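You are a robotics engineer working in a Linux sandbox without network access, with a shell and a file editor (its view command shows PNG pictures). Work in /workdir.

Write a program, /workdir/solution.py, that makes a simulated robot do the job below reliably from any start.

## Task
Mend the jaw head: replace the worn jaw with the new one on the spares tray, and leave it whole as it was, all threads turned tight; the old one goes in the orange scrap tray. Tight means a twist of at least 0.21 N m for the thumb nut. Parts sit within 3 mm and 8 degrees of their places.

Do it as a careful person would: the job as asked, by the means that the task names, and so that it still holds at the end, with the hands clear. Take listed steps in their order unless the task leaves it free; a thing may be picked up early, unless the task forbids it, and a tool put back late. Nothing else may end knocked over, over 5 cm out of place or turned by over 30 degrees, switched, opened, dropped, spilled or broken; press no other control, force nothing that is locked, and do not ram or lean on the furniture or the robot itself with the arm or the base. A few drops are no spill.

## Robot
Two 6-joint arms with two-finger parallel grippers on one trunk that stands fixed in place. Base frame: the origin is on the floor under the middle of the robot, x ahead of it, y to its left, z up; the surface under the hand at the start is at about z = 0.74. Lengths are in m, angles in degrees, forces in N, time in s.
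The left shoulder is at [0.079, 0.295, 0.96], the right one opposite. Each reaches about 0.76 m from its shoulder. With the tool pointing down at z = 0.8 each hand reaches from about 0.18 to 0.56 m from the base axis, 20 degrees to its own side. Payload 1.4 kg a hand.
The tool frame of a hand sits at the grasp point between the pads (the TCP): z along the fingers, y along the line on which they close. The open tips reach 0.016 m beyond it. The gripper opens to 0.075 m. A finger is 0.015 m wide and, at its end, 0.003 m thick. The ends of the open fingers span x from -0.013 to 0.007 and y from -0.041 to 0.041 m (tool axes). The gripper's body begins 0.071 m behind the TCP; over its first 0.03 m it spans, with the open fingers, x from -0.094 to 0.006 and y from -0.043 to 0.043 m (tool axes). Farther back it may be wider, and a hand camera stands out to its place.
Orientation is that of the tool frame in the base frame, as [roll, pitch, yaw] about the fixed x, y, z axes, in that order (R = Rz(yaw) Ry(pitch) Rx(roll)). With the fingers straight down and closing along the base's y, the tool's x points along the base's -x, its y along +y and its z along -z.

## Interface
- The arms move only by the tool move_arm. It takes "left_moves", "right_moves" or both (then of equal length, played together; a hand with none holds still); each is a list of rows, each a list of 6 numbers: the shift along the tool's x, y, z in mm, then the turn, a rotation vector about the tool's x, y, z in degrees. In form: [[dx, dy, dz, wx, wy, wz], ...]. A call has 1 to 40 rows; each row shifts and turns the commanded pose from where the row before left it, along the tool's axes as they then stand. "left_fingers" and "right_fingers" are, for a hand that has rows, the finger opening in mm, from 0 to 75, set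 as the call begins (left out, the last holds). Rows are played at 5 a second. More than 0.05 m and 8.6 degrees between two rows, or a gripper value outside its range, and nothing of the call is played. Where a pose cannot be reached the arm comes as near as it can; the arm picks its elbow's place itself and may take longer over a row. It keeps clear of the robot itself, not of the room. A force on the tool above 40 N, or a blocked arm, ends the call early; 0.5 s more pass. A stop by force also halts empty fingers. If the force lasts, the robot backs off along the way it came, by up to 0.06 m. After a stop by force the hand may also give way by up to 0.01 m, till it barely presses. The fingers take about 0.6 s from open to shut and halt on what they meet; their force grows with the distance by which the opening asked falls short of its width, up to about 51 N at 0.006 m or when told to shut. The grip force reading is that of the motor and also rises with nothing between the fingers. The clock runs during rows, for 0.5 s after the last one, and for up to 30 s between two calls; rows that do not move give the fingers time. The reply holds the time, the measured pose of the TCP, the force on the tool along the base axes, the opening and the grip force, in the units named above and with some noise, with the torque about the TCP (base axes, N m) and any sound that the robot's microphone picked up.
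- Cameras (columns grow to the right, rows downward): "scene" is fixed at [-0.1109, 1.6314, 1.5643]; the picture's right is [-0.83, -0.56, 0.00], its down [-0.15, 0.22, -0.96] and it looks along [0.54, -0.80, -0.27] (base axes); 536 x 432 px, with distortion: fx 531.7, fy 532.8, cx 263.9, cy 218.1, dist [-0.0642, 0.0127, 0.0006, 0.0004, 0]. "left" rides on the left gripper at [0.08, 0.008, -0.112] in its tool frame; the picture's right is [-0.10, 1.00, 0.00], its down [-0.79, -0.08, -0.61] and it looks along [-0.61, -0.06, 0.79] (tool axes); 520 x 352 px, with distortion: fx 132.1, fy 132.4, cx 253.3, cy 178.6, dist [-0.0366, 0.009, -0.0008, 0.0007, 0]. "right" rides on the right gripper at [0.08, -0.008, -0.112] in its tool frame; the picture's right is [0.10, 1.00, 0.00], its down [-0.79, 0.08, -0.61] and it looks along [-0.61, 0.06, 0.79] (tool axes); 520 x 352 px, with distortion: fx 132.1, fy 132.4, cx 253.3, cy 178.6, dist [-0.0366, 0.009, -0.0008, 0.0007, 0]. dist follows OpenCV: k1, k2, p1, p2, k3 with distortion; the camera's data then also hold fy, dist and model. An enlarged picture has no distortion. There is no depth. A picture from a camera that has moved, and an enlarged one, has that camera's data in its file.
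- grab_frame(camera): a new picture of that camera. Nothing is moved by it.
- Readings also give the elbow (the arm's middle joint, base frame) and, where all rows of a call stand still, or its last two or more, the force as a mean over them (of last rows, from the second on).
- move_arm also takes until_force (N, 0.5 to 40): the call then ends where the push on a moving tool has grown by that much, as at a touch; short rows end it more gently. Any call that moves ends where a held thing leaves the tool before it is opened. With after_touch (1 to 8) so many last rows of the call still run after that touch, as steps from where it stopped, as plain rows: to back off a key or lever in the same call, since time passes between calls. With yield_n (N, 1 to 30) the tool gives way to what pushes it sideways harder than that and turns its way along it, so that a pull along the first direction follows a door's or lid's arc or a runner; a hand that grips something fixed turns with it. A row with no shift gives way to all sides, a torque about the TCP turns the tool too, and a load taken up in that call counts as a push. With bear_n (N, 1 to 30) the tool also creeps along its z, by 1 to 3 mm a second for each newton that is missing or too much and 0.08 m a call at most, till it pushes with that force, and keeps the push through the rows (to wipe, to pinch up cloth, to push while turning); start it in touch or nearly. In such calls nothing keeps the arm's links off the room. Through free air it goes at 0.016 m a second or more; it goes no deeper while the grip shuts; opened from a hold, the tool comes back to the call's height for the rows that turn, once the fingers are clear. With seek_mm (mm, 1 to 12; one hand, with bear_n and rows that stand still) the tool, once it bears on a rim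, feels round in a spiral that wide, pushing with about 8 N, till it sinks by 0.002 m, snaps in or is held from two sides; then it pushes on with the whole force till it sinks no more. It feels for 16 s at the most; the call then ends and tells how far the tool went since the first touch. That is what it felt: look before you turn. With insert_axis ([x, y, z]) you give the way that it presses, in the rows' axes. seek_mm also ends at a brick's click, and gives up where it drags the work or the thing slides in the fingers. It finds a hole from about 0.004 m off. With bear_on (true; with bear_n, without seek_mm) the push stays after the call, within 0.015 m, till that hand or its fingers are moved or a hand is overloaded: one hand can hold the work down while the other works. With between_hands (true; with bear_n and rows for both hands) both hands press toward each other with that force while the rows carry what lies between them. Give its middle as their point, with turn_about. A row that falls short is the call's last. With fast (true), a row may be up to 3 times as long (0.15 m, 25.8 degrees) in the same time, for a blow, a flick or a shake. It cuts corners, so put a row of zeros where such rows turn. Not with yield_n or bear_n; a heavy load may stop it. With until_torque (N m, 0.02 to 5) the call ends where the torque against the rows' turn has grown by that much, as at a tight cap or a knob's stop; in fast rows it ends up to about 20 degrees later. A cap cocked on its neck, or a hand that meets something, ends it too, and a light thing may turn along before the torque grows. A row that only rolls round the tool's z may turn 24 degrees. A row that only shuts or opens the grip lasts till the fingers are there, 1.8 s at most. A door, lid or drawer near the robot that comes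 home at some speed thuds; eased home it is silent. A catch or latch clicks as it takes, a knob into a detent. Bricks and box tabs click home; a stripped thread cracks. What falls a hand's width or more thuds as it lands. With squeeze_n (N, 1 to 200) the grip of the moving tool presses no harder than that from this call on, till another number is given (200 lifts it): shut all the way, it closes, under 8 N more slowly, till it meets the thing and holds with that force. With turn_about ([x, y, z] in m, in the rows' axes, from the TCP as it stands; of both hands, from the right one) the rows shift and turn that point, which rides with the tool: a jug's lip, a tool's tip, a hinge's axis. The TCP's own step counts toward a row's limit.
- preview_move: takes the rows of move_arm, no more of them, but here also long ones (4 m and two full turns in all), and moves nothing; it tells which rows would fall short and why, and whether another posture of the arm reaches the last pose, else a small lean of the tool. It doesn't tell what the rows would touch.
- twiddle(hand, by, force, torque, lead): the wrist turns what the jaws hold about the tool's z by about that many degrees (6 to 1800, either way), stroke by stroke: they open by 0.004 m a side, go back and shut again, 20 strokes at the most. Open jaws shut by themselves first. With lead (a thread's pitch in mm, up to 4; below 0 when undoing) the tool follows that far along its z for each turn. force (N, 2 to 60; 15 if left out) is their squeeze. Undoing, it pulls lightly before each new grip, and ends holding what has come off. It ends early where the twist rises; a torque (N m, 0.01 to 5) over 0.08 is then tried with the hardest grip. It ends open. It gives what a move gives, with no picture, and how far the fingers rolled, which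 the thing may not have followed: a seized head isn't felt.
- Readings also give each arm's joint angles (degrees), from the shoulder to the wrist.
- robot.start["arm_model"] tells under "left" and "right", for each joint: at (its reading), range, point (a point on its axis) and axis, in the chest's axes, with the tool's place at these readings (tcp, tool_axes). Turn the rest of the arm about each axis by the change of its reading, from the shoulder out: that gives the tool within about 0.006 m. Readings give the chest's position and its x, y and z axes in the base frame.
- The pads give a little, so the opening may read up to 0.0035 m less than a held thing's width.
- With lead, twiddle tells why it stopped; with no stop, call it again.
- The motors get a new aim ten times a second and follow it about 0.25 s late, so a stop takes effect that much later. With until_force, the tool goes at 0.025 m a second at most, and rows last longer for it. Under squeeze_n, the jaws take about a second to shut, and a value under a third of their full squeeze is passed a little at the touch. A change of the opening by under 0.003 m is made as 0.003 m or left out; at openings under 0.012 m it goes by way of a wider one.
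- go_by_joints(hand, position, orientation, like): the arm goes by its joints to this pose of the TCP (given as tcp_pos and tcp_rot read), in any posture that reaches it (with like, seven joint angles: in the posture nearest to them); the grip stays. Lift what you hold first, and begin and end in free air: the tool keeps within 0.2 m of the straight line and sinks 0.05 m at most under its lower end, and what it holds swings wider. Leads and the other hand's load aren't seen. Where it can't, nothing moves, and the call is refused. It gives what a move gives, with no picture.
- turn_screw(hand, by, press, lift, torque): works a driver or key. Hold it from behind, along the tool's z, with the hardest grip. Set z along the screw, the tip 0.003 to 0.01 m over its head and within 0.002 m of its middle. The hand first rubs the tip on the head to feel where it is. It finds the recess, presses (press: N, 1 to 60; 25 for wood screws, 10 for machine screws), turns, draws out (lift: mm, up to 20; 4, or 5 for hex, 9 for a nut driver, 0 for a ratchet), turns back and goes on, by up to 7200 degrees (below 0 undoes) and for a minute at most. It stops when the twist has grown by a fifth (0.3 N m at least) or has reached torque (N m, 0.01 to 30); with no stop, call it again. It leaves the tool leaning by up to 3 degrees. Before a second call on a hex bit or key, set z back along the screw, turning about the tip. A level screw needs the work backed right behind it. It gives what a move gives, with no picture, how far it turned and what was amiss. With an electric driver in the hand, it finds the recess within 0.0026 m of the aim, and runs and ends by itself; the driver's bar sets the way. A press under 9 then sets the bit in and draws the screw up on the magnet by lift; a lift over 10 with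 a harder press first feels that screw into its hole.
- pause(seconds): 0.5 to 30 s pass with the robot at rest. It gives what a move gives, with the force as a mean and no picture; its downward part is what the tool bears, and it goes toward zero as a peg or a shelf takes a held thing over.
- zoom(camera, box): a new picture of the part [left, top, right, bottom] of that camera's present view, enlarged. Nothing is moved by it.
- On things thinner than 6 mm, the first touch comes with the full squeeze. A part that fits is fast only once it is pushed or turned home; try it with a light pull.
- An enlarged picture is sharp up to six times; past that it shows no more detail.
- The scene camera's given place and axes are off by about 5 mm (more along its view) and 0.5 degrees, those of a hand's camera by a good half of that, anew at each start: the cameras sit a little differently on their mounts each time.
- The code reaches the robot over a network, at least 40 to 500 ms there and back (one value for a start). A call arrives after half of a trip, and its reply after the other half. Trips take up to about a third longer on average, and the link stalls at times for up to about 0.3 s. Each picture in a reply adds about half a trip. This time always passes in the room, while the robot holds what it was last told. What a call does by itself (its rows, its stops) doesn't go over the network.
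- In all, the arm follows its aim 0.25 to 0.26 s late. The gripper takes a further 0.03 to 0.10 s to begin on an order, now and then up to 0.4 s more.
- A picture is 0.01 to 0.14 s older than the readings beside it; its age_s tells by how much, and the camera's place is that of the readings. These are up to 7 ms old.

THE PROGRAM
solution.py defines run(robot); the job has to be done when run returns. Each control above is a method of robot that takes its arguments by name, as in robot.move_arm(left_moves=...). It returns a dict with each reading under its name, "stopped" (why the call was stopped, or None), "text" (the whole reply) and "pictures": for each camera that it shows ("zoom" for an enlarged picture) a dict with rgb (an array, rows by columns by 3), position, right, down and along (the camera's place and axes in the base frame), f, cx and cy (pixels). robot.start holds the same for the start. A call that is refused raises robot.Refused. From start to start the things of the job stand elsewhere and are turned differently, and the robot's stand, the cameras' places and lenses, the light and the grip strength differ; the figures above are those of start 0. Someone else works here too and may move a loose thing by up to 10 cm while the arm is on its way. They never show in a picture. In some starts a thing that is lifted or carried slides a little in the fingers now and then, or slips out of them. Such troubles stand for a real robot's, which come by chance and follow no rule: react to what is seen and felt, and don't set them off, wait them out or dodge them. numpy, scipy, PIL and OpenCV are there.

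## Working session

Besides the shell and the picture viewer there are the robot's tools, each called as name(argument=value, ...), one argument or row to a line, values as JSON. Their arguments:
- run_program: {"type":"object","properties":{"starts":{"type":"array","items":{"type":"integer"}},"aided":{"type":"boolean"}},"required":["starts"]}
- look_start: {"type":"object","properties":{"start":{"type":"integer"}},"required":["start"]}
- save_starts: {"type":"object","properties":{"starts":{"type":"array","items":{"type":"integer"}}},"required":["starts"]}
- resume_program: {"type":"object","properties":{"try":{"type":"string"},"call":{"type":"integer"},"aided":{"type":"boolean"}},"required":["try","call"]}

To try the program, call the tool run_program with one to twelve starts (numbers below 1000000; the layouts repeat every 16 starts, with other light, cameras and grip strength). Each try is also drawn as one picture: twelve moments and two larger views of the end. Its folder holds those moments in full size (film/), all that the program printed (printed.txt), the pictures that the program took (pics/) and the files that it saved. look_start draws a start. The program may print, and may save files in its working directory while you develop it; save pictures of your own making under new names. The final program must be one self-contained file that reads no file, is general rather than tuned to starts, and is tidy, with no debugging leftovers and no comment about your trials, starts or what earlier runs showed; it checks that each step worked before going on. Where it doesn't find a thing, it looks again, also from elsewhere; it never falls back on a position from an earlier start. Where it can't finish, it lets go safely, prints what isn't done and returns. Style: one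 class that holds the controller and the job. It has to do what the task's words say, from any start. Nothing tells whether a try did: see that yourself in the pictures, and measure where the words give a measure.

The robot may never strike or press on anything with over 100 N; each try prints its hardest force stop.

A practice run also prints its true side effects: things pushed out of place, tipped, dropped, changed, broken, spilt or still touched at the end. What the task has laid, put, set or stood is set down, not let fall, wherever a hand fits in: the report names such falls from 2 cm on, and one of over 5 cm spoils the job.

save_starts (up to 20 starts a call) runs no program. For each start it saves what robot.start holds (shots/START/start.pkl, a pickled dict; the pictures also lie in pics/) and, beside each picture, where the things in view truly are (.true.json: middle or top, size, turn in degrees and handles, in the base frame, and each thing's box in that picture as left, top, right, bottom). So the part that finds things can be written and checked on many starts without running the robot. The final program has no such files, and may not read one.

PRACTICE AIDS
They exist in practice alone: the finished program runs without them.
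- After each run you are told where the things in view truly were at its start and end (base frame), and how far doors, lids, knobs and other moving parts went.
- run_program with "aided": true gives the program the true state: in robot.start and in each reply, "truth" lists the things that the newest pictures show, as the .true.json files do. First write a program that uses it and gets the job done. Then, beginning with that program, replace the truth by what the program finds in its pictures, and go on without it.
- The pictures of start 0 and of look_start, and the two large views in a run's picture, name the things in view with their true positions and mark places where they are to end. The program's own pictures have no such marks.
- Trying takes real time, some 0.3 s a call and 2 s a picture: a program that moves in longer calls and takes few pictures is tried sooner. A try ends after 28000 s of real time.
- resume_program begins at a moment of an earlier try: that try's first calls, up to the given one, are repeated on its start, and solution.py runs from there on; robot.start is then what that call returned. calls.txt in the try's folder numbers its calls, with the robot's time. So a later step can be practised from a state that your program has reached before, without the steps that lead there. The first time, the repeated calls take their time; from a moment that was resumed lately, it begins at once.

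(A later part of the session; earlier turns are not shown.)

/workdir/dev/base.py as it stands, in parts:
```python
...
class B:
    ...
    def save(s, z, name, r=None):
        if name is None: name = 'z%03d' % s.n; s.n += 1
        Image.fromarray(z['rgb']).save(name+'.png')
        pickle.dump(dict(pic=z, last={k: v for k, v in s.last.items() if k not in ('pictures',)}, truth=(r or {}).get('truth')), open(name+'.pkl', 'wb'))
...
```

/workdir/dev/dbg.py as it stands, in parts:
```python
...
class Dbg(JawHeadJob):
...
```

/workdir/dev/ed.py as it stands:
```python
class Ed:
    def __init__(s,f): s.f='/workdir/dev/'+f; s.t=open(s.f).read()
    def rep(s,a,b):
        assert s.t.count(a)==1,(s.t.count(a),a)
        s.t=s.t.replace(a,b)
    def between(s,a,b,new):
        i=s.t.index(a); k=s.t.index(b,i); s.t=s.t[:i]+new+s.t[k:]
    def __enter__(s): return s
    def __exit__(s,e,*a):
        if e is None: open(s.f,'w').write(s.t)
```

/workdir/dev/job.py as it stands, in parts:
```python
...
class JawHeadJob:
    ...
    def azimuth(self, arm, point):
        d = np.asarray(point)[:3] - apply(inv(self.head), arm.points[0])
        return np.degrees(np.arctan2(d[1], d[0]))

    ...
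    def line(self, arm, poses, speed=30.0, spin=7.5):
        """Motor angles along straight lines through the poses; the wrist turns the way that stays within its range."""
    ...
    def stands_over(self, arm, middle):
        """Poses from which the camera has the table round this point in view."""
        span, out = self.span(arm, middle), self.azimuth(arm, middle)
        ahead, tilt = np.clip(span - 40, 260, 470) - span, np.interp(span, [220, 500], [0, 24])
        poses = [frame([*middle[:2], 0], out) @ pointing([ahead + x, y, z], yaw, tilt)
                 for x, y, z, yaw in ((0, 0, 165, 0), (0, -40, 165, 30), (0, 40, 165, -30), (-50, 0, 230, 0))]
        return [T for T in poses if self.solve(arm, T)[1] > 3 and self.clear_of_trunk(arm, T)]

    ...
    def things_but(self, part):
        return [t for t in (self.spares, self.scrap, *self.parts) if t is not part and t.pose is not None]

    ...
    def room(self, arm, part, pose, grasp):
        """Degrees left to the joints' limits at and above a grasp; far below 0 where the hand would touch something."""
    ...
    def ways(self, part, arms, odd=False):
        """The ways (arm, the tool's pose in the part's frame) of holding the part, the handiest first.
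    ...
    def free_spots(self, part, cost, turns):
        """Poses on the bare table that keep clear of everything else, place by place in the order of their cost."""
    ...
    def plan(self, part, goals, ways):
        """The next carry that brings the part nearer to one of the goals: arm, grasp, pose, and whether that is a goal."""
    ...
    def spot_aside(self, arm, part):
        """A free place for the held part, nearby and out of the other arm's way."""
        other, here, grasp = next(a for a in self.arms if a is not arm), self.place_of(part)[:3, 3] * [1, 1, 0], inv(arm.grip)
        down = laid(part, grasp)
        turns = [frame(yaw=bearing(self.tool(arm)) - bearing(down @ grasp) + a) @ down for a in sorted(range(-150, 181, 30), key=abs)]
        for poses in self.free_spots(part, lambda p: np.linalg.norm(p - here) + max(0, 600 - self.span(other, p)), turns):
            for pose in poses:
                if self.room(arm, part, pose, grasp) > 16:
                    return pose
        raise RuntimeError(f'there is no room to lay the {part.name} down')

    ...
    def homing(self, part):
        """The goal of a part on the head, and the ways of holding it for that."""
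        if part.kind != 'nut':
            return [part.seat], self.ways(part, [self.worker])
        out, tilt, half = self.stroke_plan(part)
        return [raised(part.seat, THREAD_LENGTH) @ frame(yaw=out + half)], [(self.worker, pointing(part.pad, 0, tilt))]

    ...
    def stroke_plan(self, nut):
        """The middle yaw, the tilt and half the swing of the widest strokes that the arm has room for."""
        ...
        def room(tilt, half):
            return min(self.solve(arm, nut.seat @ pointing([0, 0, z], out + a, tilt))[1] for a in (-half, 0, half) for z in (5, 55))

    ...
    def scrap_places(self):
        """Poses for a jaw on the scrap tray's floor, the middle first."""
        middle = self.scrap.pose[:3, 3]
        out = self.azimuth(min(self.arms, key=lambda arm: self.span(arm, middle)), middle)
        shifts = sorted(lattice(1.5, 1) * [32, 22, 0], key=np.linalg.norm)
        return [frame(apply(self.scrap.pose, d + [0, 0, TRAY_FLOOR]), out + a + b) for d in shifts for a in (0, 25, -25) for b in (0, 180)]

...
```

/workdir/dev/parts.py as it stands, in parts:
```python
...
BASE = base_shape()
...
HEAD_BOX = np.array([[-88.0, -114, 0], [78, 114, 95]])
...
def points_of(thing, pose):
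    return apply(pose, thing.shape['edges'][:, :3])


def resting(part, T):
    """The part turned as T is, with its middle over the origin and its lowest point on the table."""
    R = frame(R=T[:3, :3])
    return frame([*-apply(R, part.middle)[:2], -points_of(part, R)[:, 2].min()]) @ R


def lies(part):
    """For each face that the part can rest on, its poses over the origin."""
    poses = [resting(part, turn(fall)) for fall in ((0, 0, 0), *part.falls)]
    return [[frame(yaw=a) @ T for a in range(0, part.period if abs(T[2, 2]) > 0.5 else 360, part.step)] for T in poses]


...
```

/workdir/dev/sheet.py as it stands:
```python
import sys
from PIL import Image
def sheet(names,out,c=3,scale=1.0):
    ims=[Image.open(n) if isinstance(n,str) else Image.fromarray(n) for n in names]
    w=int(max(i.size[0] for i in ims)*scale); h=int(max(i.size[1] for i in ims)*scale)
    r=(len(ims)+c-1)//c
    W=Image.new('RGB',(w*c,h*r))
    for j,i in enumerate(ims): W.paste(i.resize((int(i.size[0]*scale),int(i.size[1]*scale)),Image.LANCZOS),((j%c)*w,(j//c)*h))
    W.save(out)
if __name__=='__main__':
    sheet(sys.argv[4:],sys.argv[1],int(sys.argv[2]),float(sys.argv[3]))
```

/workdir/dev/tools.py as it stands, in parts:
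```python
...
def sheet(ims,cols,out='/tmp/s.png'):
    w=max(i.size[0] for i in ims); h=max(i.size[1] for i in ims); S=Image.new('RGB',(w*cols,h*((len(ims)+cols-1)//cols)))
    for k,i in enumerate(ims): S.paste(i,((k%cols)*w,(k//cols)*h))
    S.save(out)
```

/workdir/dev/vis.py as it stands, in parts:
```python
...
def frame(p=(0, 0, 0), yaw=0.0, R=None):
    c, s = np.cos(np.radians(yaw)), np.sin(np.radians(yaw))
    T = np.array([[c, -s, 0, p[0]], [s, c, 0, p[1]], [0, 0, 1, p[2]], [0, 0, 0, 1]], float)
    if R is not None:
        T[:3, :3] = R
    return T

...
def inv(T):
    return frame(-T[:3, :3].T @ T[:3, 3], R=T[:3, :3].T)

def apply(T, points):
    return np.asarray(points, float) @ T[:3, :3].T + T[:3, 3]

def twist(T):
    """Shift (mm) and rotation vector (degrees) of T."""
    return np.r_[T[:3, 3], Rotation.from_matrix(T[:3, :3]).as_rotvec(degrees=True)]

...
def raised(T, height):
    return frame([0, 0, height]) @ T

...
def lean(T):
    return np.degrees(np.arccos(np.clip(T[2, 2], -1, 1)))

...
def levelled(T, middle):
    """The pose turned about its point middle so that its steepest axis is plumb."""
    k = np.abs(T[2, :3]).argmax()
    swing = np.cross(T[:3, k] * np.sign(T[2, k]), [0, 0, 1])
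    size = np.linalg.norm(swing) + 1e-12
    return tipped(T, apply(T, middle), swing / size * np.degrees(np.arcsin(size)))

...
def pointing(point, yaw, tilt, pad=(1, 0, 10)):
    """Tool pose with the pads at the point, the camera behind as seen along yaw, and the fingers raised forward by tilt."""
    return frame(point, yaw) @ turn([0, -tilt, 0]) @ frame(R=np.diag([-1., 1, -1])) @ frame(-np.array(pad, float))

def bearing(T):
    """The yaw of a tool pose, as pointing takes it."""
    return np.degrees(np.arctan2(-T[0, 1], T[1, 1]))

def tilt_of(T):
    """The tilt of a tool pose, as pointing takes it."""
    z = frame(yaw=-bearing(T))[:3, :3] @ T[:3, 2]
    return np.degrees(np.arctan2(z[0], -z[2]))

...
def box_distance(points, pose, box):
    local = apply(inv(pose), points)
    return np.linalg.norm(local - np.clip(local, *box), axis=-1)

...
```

```bash
cd /workdir; cat > dev/plansim.py <<'E'
"""offline check of the planner on a checkpoint before step 2"""
import sys,os; sys.path.insert(0,'/workdir/dev'); os.chdir('/tmp')
from tools import *
import job, base64, zlib, time
exec(open('/workdir/dev/dbg.py').read())
def restore(ck):
    j=Dbg(None,open('/workdir/'+ck).read().split()[1]); j.log=lambda *a:None; return j
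def carry(j,part,goals,ways,quiet=False):
    t=time.time(); arm,grasp,pose,last=j.plan(part,goals,ways)
    if not quiet: print(' ',part.name,arm.side,'yaw',round(bearing(grasp)),'tilt',round(tilt_of(grasp)),'world',round(tilt_of(part.pose@grasp)),'to',twist(pose)[[0,1,5]].round(),'lean',round(lean(pose)),'base',apply(j.head,pose[:3,3])[:2].round(),last,'room',round(j.room(arm,part,part.pose,grasp)),'t',round(time.time()-t,1))
    return arm,grasp,pose,last
def fetch(j,part,goals,ways,quiet=False):
    for k in range(7):
        arm,grasp,pose,last=carry(j,part,goals,ways,quiet); j.active=arm
        if last: return k
        part.pose=resting(part,levelled(pose,part.middle)); part.pose[:2,3]+=apply(pose,part.middle)[:2]
    raise RuntimeError('loop')
def strip(j,quiet=False):
    W=j.worker; j.worn=j.jaws[2]; j.new.seat=j.worn.seat
    for part in (*j.nuts,j.bridge,j.ring):
        if part.kind=='nut':
            out_,tilt,half=j.stroke_plan(part); part.pose=frame(part.pose[:3,3],out_+half); grasp=pointing([0,0,11.5],0,tilt)
        else: _,grasp,_,_=carry(j,part,*j.homing(part),quiet)
        W.grip=inv(grasp); W.held=part; j.tool=lambda a:part.pose@grasp; part.seated=False; t=time.time(); part.pose=j.spot_aside(W,part); W.held=None
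        if not quiet: print('   aside',part.name,twist(part.pose)[[0,1,5]].round(),'base',apply(j.head,part.pose[:3,3])[:2].round(),round(time.time()-t,1))
def sim(ck, out):
    j=restore(ck); strip(j)
    _,_,j.worn.pose,_=carry(j,j.worn,j.scrap_places(),j.ways(j.worn,j.arms)); j.worn.seated=False
    fetch(j,j.new,*j.homing(j.new))
    img=Image.fromarray(cv2.resize((j.bare[::-1,::-1]*120).astype(np.uint8),None,fx=3,fy=3,interpolation=cv2.INTER_NEAREST)).convert('RGB'); dr=ImageDraw.Draw(img)
    px=lambda P:[((450-y)*.6,(450-x)*.6) for x,y,*_ in P]
    dr.point(px(BASE['edges'][:,:3]),fill='red')
    for p in j.things_but(None): dr.point(px(points_of(p,p.pose)),fill='cyan')
    dr.line(px(apply(inv(j.head),[[130,-500,0],[130,500,0]])),fill='red')
    for a in j.arms: (u,v),=px([apply(inv(j.head),a.points[0])]); dr.ellipse([u-5,v-5,u+5,v+5],fill='red')
    out.append(img); j.new.pose=j.new.seat
    for part in (j.ring,j.bridge,*j.nuts): fetch(j,part,*j.homing(part)); part.pose=part.seat
    fetch(j,j.worn,j.scrap_places(),j.ways(j.worn,j.arms))
if __name__=='__main__':
    out=[]
    for ck in sys.argv[1:]:
        print('==',ck)
        try: sim(ck,out)
        except RuntimeError as e: print('FAIL',e)
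    sheet(out,4)
E
python3 dev/plansim.py runs/013_start{0,1,3,4}/ck_2.txt
```

```text
== runs/013_start0/ck_2.txt
   aside thumb nut 1 [ -30. -180.  -11.] base [499.  17.] 0.7
   aside thumb nut 2 [  0. 180.  79.] base [514. 378.] 0.1
  funnel bridge left yaw 0 tilt 20 world 20 to [0. 0. 0.] lean 0 base [522. 199.] True room 45 t 0.0
   aside funnel bridge [-165.   30.    0.] base [355. 222.] 0.1
  cam ring left yaw -80 tilt 20 world 20 to [0. 0. 0.] lean 0 base [522. 199.] True room 41 t 0.0
   aside cam ring [-110.  216.   30.] base [403. 410.] 0.1
  jaw 3 right yaw 180 tilt 43 world 43 to [ 111. -303. -138.] lean 0 base [ 645. -100.] True room 36 t 2.0
  new jaw right yaw 0 tilt 20 world 20 to [-240. -195.   80.] lean 0 base [290.  -6.] False room 41 t 0.2
  new jaw left yaw 180 tilt 20 world 20 to [ -21.  -21. -135.] lean 0 base [501. 176.] True room 48 t 0.0
  cam ring left yaw -80 tilt 20 world 20 to [0. 0. 0.] lean 0 base [522. 199.] True room 39 t 0.0
  funnel bridge left yaw 0 tilt 20 world 20 to [0. 0. 0.] lean 0 base [522. 199.] True room 39 t 0.0
  thumb nut 1 left yaw -20 tilt 15 world 15 to [  0. -70.  49.] lean 0 base [524. 129.] True room 22 t 0.0
  thumb nut 2 left yaw -70 tilt 10 world 10 to [ 0. 70. 79.] lean 0 base [519. 269.] True room 29 t 0.0
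  jaw 3 right yaw 180 tilt 43 world 43 to [ 111. -303. -163.] lean 0 base [ 645. -100.] True room 50 t 2.0
== runs/013_start1/ck_2.txt
   aside thumb nut 1 [-150.   75.   32.] base [372. 212.] 0.8
   aside thumb nut 2 [  0. 180.  72.] base [518. 322.] 0.0
  funnel bridge left yaw 0 tilt 20 world 20 to [0. 0. 0.] lean 0 base [524. 142.] True room 41 t 0.0
   aside funnel bridge [-165.  165.  -60.] base [354. 301.] 0.1
  cam ring left yaw -80 tilt 20 world 20 to [0. 0. 0.] lean 0 base [524. 142.] True room 41 t 0.0
   aside cam ring [ 10. 306.  30.] base [524. 448.] 0.1
  jaw 3 right yaw 180 tilt 36 world 36 to [ 115. -302. -168.] lean 0 base [ 649. -156.] True room 42 t 1.5
  new jaw right yaw 0 tilt 20 world 21 to [-240. -135.   80.] lean 0 base [289.  -1.] False room 51 t 0.3
  new jaw left yaw 180 tilt 20 world 20 to [ -21.  -21. -135.] lean 0 base [504. 120.] True room 48 t 0.0
  cam ring left yaw -80 tilt 20 world 20 to [0. 0. 0.] lean 0 base [524. 142.] True room 39 t 0.0
  funnel bridge left yaw 0 tilt 20 world 20 to [0. 0. 0.] lean 0 base [524. 142.] True room 40 t 0.0
  thumb nut 1 left yaw -50 tilt 20 world 20 to [  0. -70.  32.] lean 0 base [527.  72.] True room 42 t 0.0
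  thumb nut 2 left yaw -70 tilt 10 world 10 to [ 0. 70. 72.] lean 0 base [522. 212.] True room 29 t 0.0
  jaw 3 right yaw 180 tilt 36 world 36 to [ 115. -302. -168.] lean 0 base [ 649. -156.] True room 45 t 1.3
== runs/013_start3/ck_2.txt
   aside thumb nut 1 [   0. -180.  135.] base [ 404. -336.] 0.1
   aside thumb nut 2 [-135.  150.   55.] base [540.  -7.] 3.1
  funnel bridge right yaw 0 tilt 20 world 20 to [0. 0. 0.] lean 0 base [ 531. -208.] True room 30 t 0.0
   aside funnel bridge [-165.  -15.    0.] base [ 403. -103.] 0.1
  cam ring right yaw 80 tilt 20 world 20 to [0. 0. 0.] lean 0 base [ 531. -208.] True room 48 t 0.0
   aside cam ring [-255.  147.   90.] base [453.  76.] 4.9
  jaw 3 right yaw 180 tilt 20 world 20 to [ 117. -303. -166.] lean 0 base [ 400. -506.] True room 47 t 0.0
  new jaw right yaw 0 tilt -10 world -10 to [-255.  -60.  -10.] lean 0 base [307. -71.] False room 29 t 0.3
  new jaw right yaw 180 tilt 20 world 20 to [ -21.  -21. -135.] lean 0 base [ 501. -208.] True room 35 t 0.0
  cam ring right yaw 80 tilt 20 world 20 to [0. 0. 0.] lean 0 base [ 531. -208.] True room 20 t 0.0
  funnel bridge right yaw 0 tilt 20 world 20 to [0. 0. 0.] lean 0 base [ 531. -208.] True room 34 t 0.0
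  thumb nut 1 right yaw -100 tilt 10 world 10 to [  0. -70. 135.] lean 0 base [ 481. -258.] True room 43 t 0.0
  thumb nut 2 right yaw 20 tilt 25 world 25 to [  0.  70. 115.] lean 0 base [ 580. -158.] True room 34 t 0.0
  jaw 3 right yaw 180 tilt 20 world 20 to [ 117. -303. -166.] lean 0 base [ 400. -506.] True room 53 t 0.0
== runs/013_start4/ck_2.txt
   aside thumb nut 1 [ -30. -180.   25.] base [492.  51.] 0.1
   aside thumb nut 2 [  0. 180.  85.] base [522. 411.] 0.0
  funnel bridge left yaw 0 tilt 20 world 20 to [0. 0. 0.] lean 0 base [522. 231.] True room 45 t 0.0
   aside funnel bridge [-150.    0.    0.] base [372. 231.] 0.1
  cam ring left yaw -80 tilt 20 world 20 to [0. 0. 0.] lean 0 base [522. 231.] True room 37 t 0.0
   aside cam ring [-147.  195.  180.] base [375. 426.] 0.1
  jaw 3 left yaw 180 tilt 20 world 20 to [-225. -225. -130.] lean 0 base [297.   6.] False room 35 t 3.0
  new jaw right yaw 0 tilt 20 world 21 to [-165. -255.   60.] lean 0 base [357. -24.] False room 34 t 0.2
  new jaw left yaw 180 tilt 20 world 20 to [ -21.  -21. -135.] lean 0 base [501. 210.] True room 29 t 0.0
  cam ring left yaw -80 tilt 20 world 20 to [0. 0. 0.] lean 0 base [522. 231.] True room 28 t 0.0
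  funnel bridge left yaw 0 tilt 20 world 20 to [0. 0. 0.] lean 0 base [522. 231.] True room 42 t 0.0
  thumb nut 1 left yaw -60 tilt 15 world 15 to [  0. -70.  55.] lean 0 base [522. 161.] True room 29 t 0.0
  thumb nut 2 left yaw -70 tilt 10 world 10 to [ 0. 70. 85.] lean 0 base [522. 301.] True room 25 t 0.0
  jaw 3 right yaw 180 tilt 28 world 28 to [  90. -335. -158.] lean 0 base [ 612. -104.] True room 50 t 1.5
```

```bash
cd /workdir; cp /tmp/s.png /tmp/maps.png; python3 - <<'E'
from PIL import Image
a=Image.open('/tmp/maps.png'); w,h=a.size
S=Image.new('RGB',(w//2,2*h)); S.paste(a.crop((0,0,w//2,h)),(0,0)); S.paste(a.crop((w//2,0,w,h)),(0,h)); S.save('/tmp/s.png')
E
ls runs/013_start1/film | head -3; python3 dev/sheet.py /tmp/s2.png 2 1.0 $(ls runs/013_start1/film/* | head -1) $(ls runs/013_start3/film/* | head -1) $(ls runs/013_start1/d0*scan.jpg | sed -n 2p) $(ls runs/013_start3/d0*scan.jpg | sed -n 3p)
```

```text
00_0s.png
01_52s.png
02_89s.png
```

View /tmp/s.png

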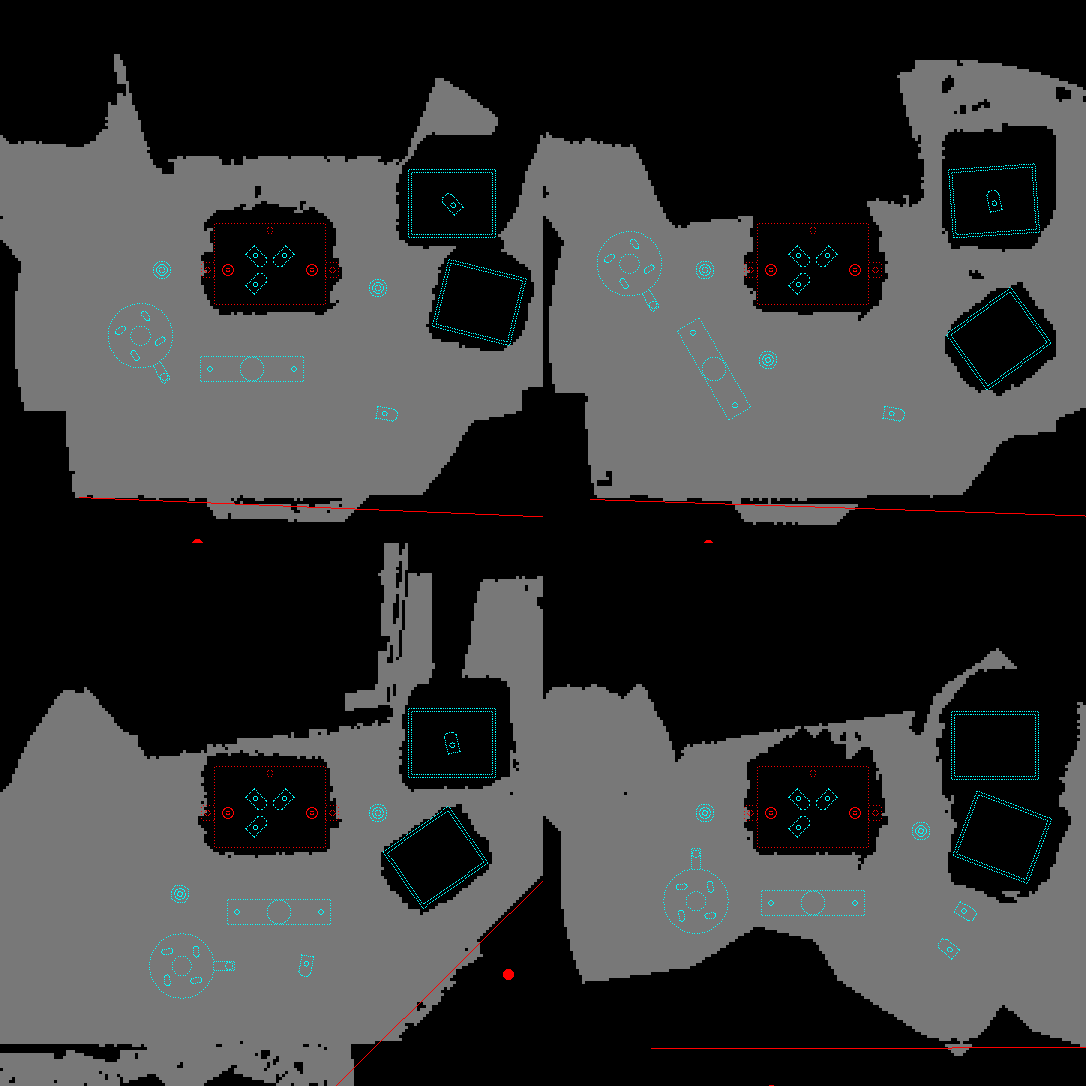

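View /tmp/s2.png

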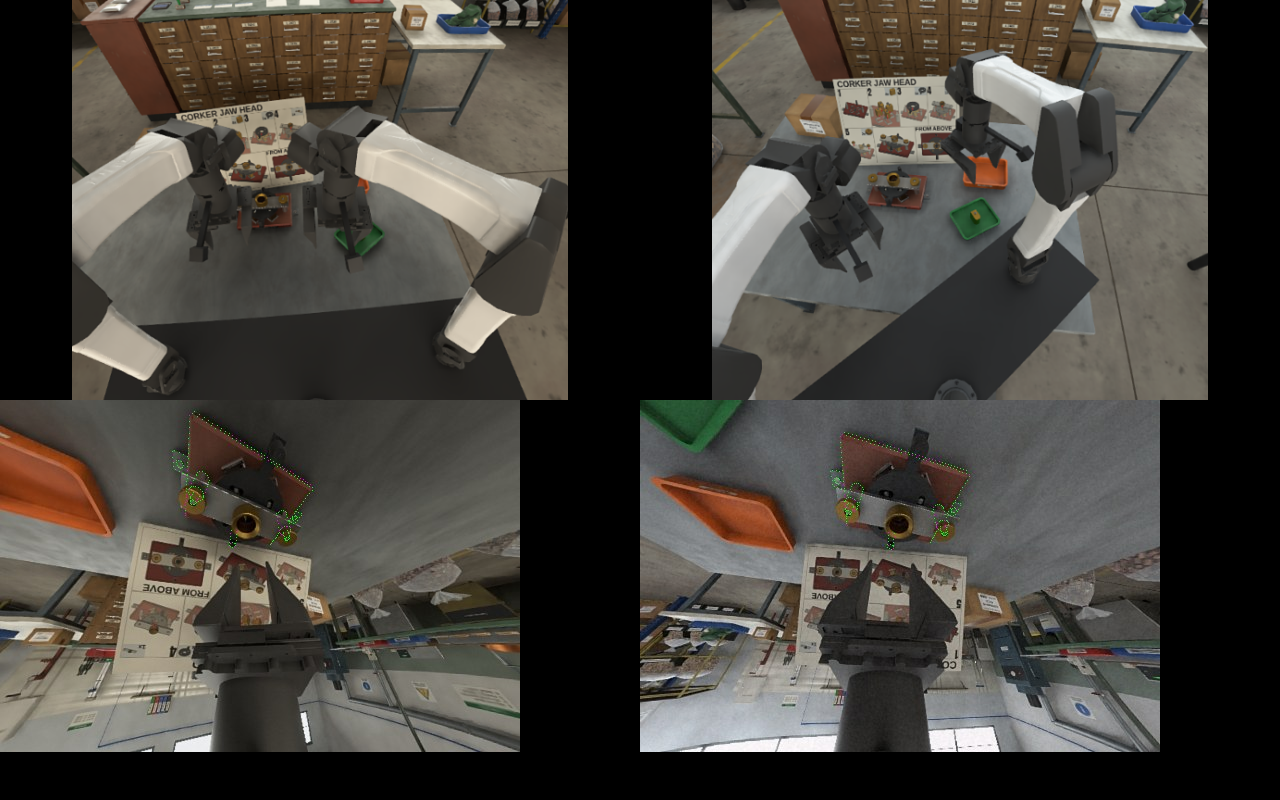

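```bash
cd /workdir; python3 - <<'E'
import sys; sys.path.insert(0,'/workdir/dev')
from ed import Ed
with Ed('job.py') as e:
    e.rep('''        """Poses from which the camera has the table round this point in view."""
        span, out = self.span(arm, middle), self.azimuth(arm, middle)
        ahead, tilt = np.clip(span - 40, 260, 470) - span, np.interp(span, [220, 500], [0, 24])
''','''        """Poses from which the camera has the table round this point in view; none lies behind the head, where the leaflet stands."""
        span, out = self.span(arm, middle), self.azimuth(arm, middle)
        level_with_head = span + (10 - middle[0]) / max(np.cos(np.radians(out)), 0.1)
        ahead, tilt = np.clip(min(span - 40, level_with_head), 260, 470) - span, np.interp(span, [220, 500], [0, 24])
''')
    e.rep('''        for poses in self.free_spots(part, lambda p: np.linalg.norm(p - here) + max(0, 600 - self.span(other, p)), turns):''',
'''        bulk = part.box[1, 1] / 60
        for poses in self.free_spots(part, lambda p: np.linalg.norm(p - here) + bulk * max(0, 600 - self.span(other, p)), turns):''')
E
cat > dev/fallsim.py <<'E'
import sys; sys.path.insert(0,'/workdir/dev')
from plansim import *
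rng=np.random.default_rng(int(sys.argv[2])); 
for trial in range(int(sys.argv[3])):
    j=restore(sys.argv[1]); kind=rng.choice(['nut','nut','jaw','jaw','bridge'])
    if kind=='nut' and rng.random()<.5: part=j.nuts[0]; part.seated=False
    else:
        strip(j,True); part={'nut':j.nuts[1],'jaw':j.new,'bridge':j.bridge}[kind]; j.worn.pose=raised(j.scrap.pose,4)
    L=lies(part); k=rng.integers(1,len(L))
    while True:
        p=np.r_[rng.uniform(-260,60),rng.uniform(-260,260),0]; T=frame(p,rng.uniform(0,360))@L[k][0]; P=points_of(part,T)
        if apply(j.head,p)[0]>230 and min(box_distance(P,*b).min() for b in [(np.eye(4),HEAD_BOX*[.7,.85,1])]+[(t.pose,t.box) for t in j.things_but(part) if not getattr(t,'seated',0)])>2: break
    part.pose=T; t=time.time()
    try: r=fetch(j,part,*j.homing(part),quiet=len(sys.argv)<5)
    except RuntimeError as e: r='FAIL %s lean %d at %s'%(e,lean(part.pose),part.pose[:2,3].round())
    print(kind,k,p[:2].round(),'base',apply(j.head,p)[:2].round(),'relays',r,'t',round(time.time()-t,1),flush=True)
E
(timeout 550 python3 dev/fallsim.py runs/013_start1/ck_2.txt 1 14 > /tmp/f1.txt 2>&1 &  timeout 550 python3 dev/fallsim.py runs/013_start3/ck_2.txt 2 14 > /tmp/f2.txt 2>&1; wait); cat /tmp/f1.txt /tmp/f2.txt
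```

```text
jaw 3 [  44. -185.] base [575. -42.] relays FAIL there is no way to carry the new jaw lean 90 at [  27. -179.] t 0.2
nut 1 [-251.  132.] base [269. 265.] relays 3 t 0.8
bridge 1 [-217.  -50.] base [309.  84.] relays 1 t 0.2
nut 1 [-170.   -8.] base [354. 128.] relays 3 t 0.8
jaw 3 [-209.  244.] base [307. 379.] relays FAIL there is no way to carry the new jaw lean 90 at [-191.  246.] t 0.2
bridge 1 [-223.   64.] base [299. 198.] relays 1 t 0.5
nut 2 [-247.   15.] base [276. 148.] relays 1 t 0.2
nut 1 [-41. 149.] base [478. 290.] relays 2 t 0.5
jaw 4 [-199. -218.] base [333. -83.] relays 1 t 0.3
jaw 4 [-258.   76.] base [264. 209.] relays 1 t 0.2
jaw 4 [-170. -148.] base [359. -12.] relays 2 t 0.5
bridge 1 [-252.   90.] base [269. 223.] relays FAIL there is no way to carry the funnel bridge lean 90 at [-260.   95.] t 0.2
bridge 1 [-181.  140.] base [338. 275.] relays 1 t 0.1
bridge 1 [-240.  169.] base [279. 303.] relays 1 t 0.1
bridge 1 [-242. -117.] base [ 276. -120.] relays 1 t 0.2
nut 1 [-122.   88.] base [506. -60.] relays 2 t 0.6
nut 2 [-109.  101.] base [524. -60.] relays 2 t 0.7
bridge 1 [-227. -155.] base [ 261. -159.] relays 1 t 0.3
jaw 3 [-95.  49.] base [ 498. -107.] relays 2 t 0.4
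nut 1 [-64. 171.] base [606. -42.] relays 2 t 0.6
nut 2 [ -93. -148.] base [ 361. -248.] relays 2 t 0.7
jaw 1 [-71. 138.] base [578. -60.] relays FAIL there is no way to carry the new jaw lean 90 at [-80. 123.] t 0.2
nut 1 [-202.   54.] base [425. -27.] relays 2 t 0.5
nut 1 [-228.  -26.] base [351. -66.] relays 2 t 0.6
jaw 3 [  49. -142.] base [ 465. -343.] relays 2 t 0.4
bridge 1 [-247. -106.] base [ 281. -110.] relays 1 t 0.3
jaw 2 [-256. -106.] base [ 274. -103.] relays 1 t 0.2
jaw 3 [-117.  -94.] base [ 381. -192.] relays 2 t 0.5
```

```bash
cd /workdir && ls -la dev && wc -l dev/*.py && ls runs
```

```text
total 292
drwxr-xr-x 2 agent agent  4096 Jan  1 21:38 .
drwxr-xr-x 7 agent agent  4096 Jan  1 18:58 ..
-rw-r--r-- 1 agent agent  2554 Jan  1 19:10 ba.py
-rw-r--r-- 1 agent agent  3237 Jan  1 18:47 base.py
-rw-r--r-- 1 agent agent   543 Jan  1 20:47 build.py
-rw-r--r-- 1 agent agent  3878 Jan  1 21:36 dbg.py
-rwxr-xr-x 1 agent agent   195 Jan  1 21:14 dig.sh
-rw-r--r-- 1 agent agent   372 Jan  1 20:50 ed.py
-rw-r--r-- 1 agent agent  1119 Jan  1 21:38 fallsim.py
-rw-r--r-- 1 agent agent   666 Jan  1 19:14 fing.py
-rw-r--r-- 1 agent agent  2183 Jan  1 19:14 fit_fingers.py
-rw-r--r-- 1 agent agent  2683 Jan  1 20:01 fit_open.py
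-rw-r--r-- 1 agent agent  2751 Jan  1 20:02 fit_open2.py
-rw-r--r-- 1 agent agent    57 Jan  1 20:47 full.py
-rw-r--r-- 1 agent agent  2397 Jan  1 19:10 geo.py
-rw-r--r-- 1 agent agent 57993 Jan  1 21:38 job.py
-rw-r--r-- 1 agent agent 49163 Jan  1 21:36 job_013.py
-rw-r--r-- 1 agent agent 24232 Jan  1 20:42 job_old.py
-rw-r--r-- 1 agent agent  1257 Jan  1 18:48 kin.py
-rw-r--r-- 1 agent agent  6329 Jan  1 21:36 parts.py
-rw-r--r-- 1 agent agent  4530 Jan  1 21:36 parts_013.py
-rw-r--r-- 1 agent agent  2827 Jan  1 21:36 plansim.py
-rwxr-xr-x 1 agent agent   211 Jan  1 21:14 seg.sh
-rw-r--r-- 1 agent agent   537 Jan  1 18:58 sheet.py
-rw-r--r-- 1 agent agent  1718 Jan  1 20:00 tools.py
-rw-r--r-- 1 agent agent 17992 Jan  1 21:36 vis.py
-rw-r--r-- 1 agent agent 17132 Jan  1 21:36 vis_013.py
-rw-r--r-- 1 agent agent  1506 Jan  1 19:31 x1.py
-rw-r--r-- 1 agent agent  1898 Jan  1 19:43 x2.py
-rw-r--r-- 1 agent agent  1416 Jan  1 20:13 x3.py
-rw-r--r-- 1 agent agent  1862 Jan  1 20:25 x4.py
-rw-r--r-- 1 agent agent   888 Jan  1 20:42 x5.py
    40 dev/ba.py
    58 dev/base.py
     8 dev/build.py
    64 dev/dbg.py
    10 dev/ed.py
    16 dev/fallsim.py
    12 dev/fing.py
    31 dev/fit_fingers.py
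    36 dev/fit_open.py
    34 dev/fit_open2.py
     3 dev/full.py
    33 dev/geo.py
  1093 dev/job.py
   947 dev/job_013.py
   473 dev/job_old.py
    27 dev/kin.py
   126 dev/parts.py
    89 dev/parts_013.py
    45 dev/plansim.py
    11 dev/sheet.py
    27 dev/tools.py
   379 dev/vis.py
   357 dev/vis_013.py
    27 dev/x1.py
    23 dev/x2.py
    18 dev/x3.py
    36 dev/x4.py
    17 dev/x5.py
  4040 total
002_start1
003_start8
004_start8
005_start0
005_start1
005_start14
005_start3
005_start4
005_start6
006_start0
006_start4
006_start6
007_start8
008_start8
009_start8
010_start8
011_start8
012_start1
012_start14
012_start3
012_start4
013_start0
013_start1
013_start3
013_start4
```

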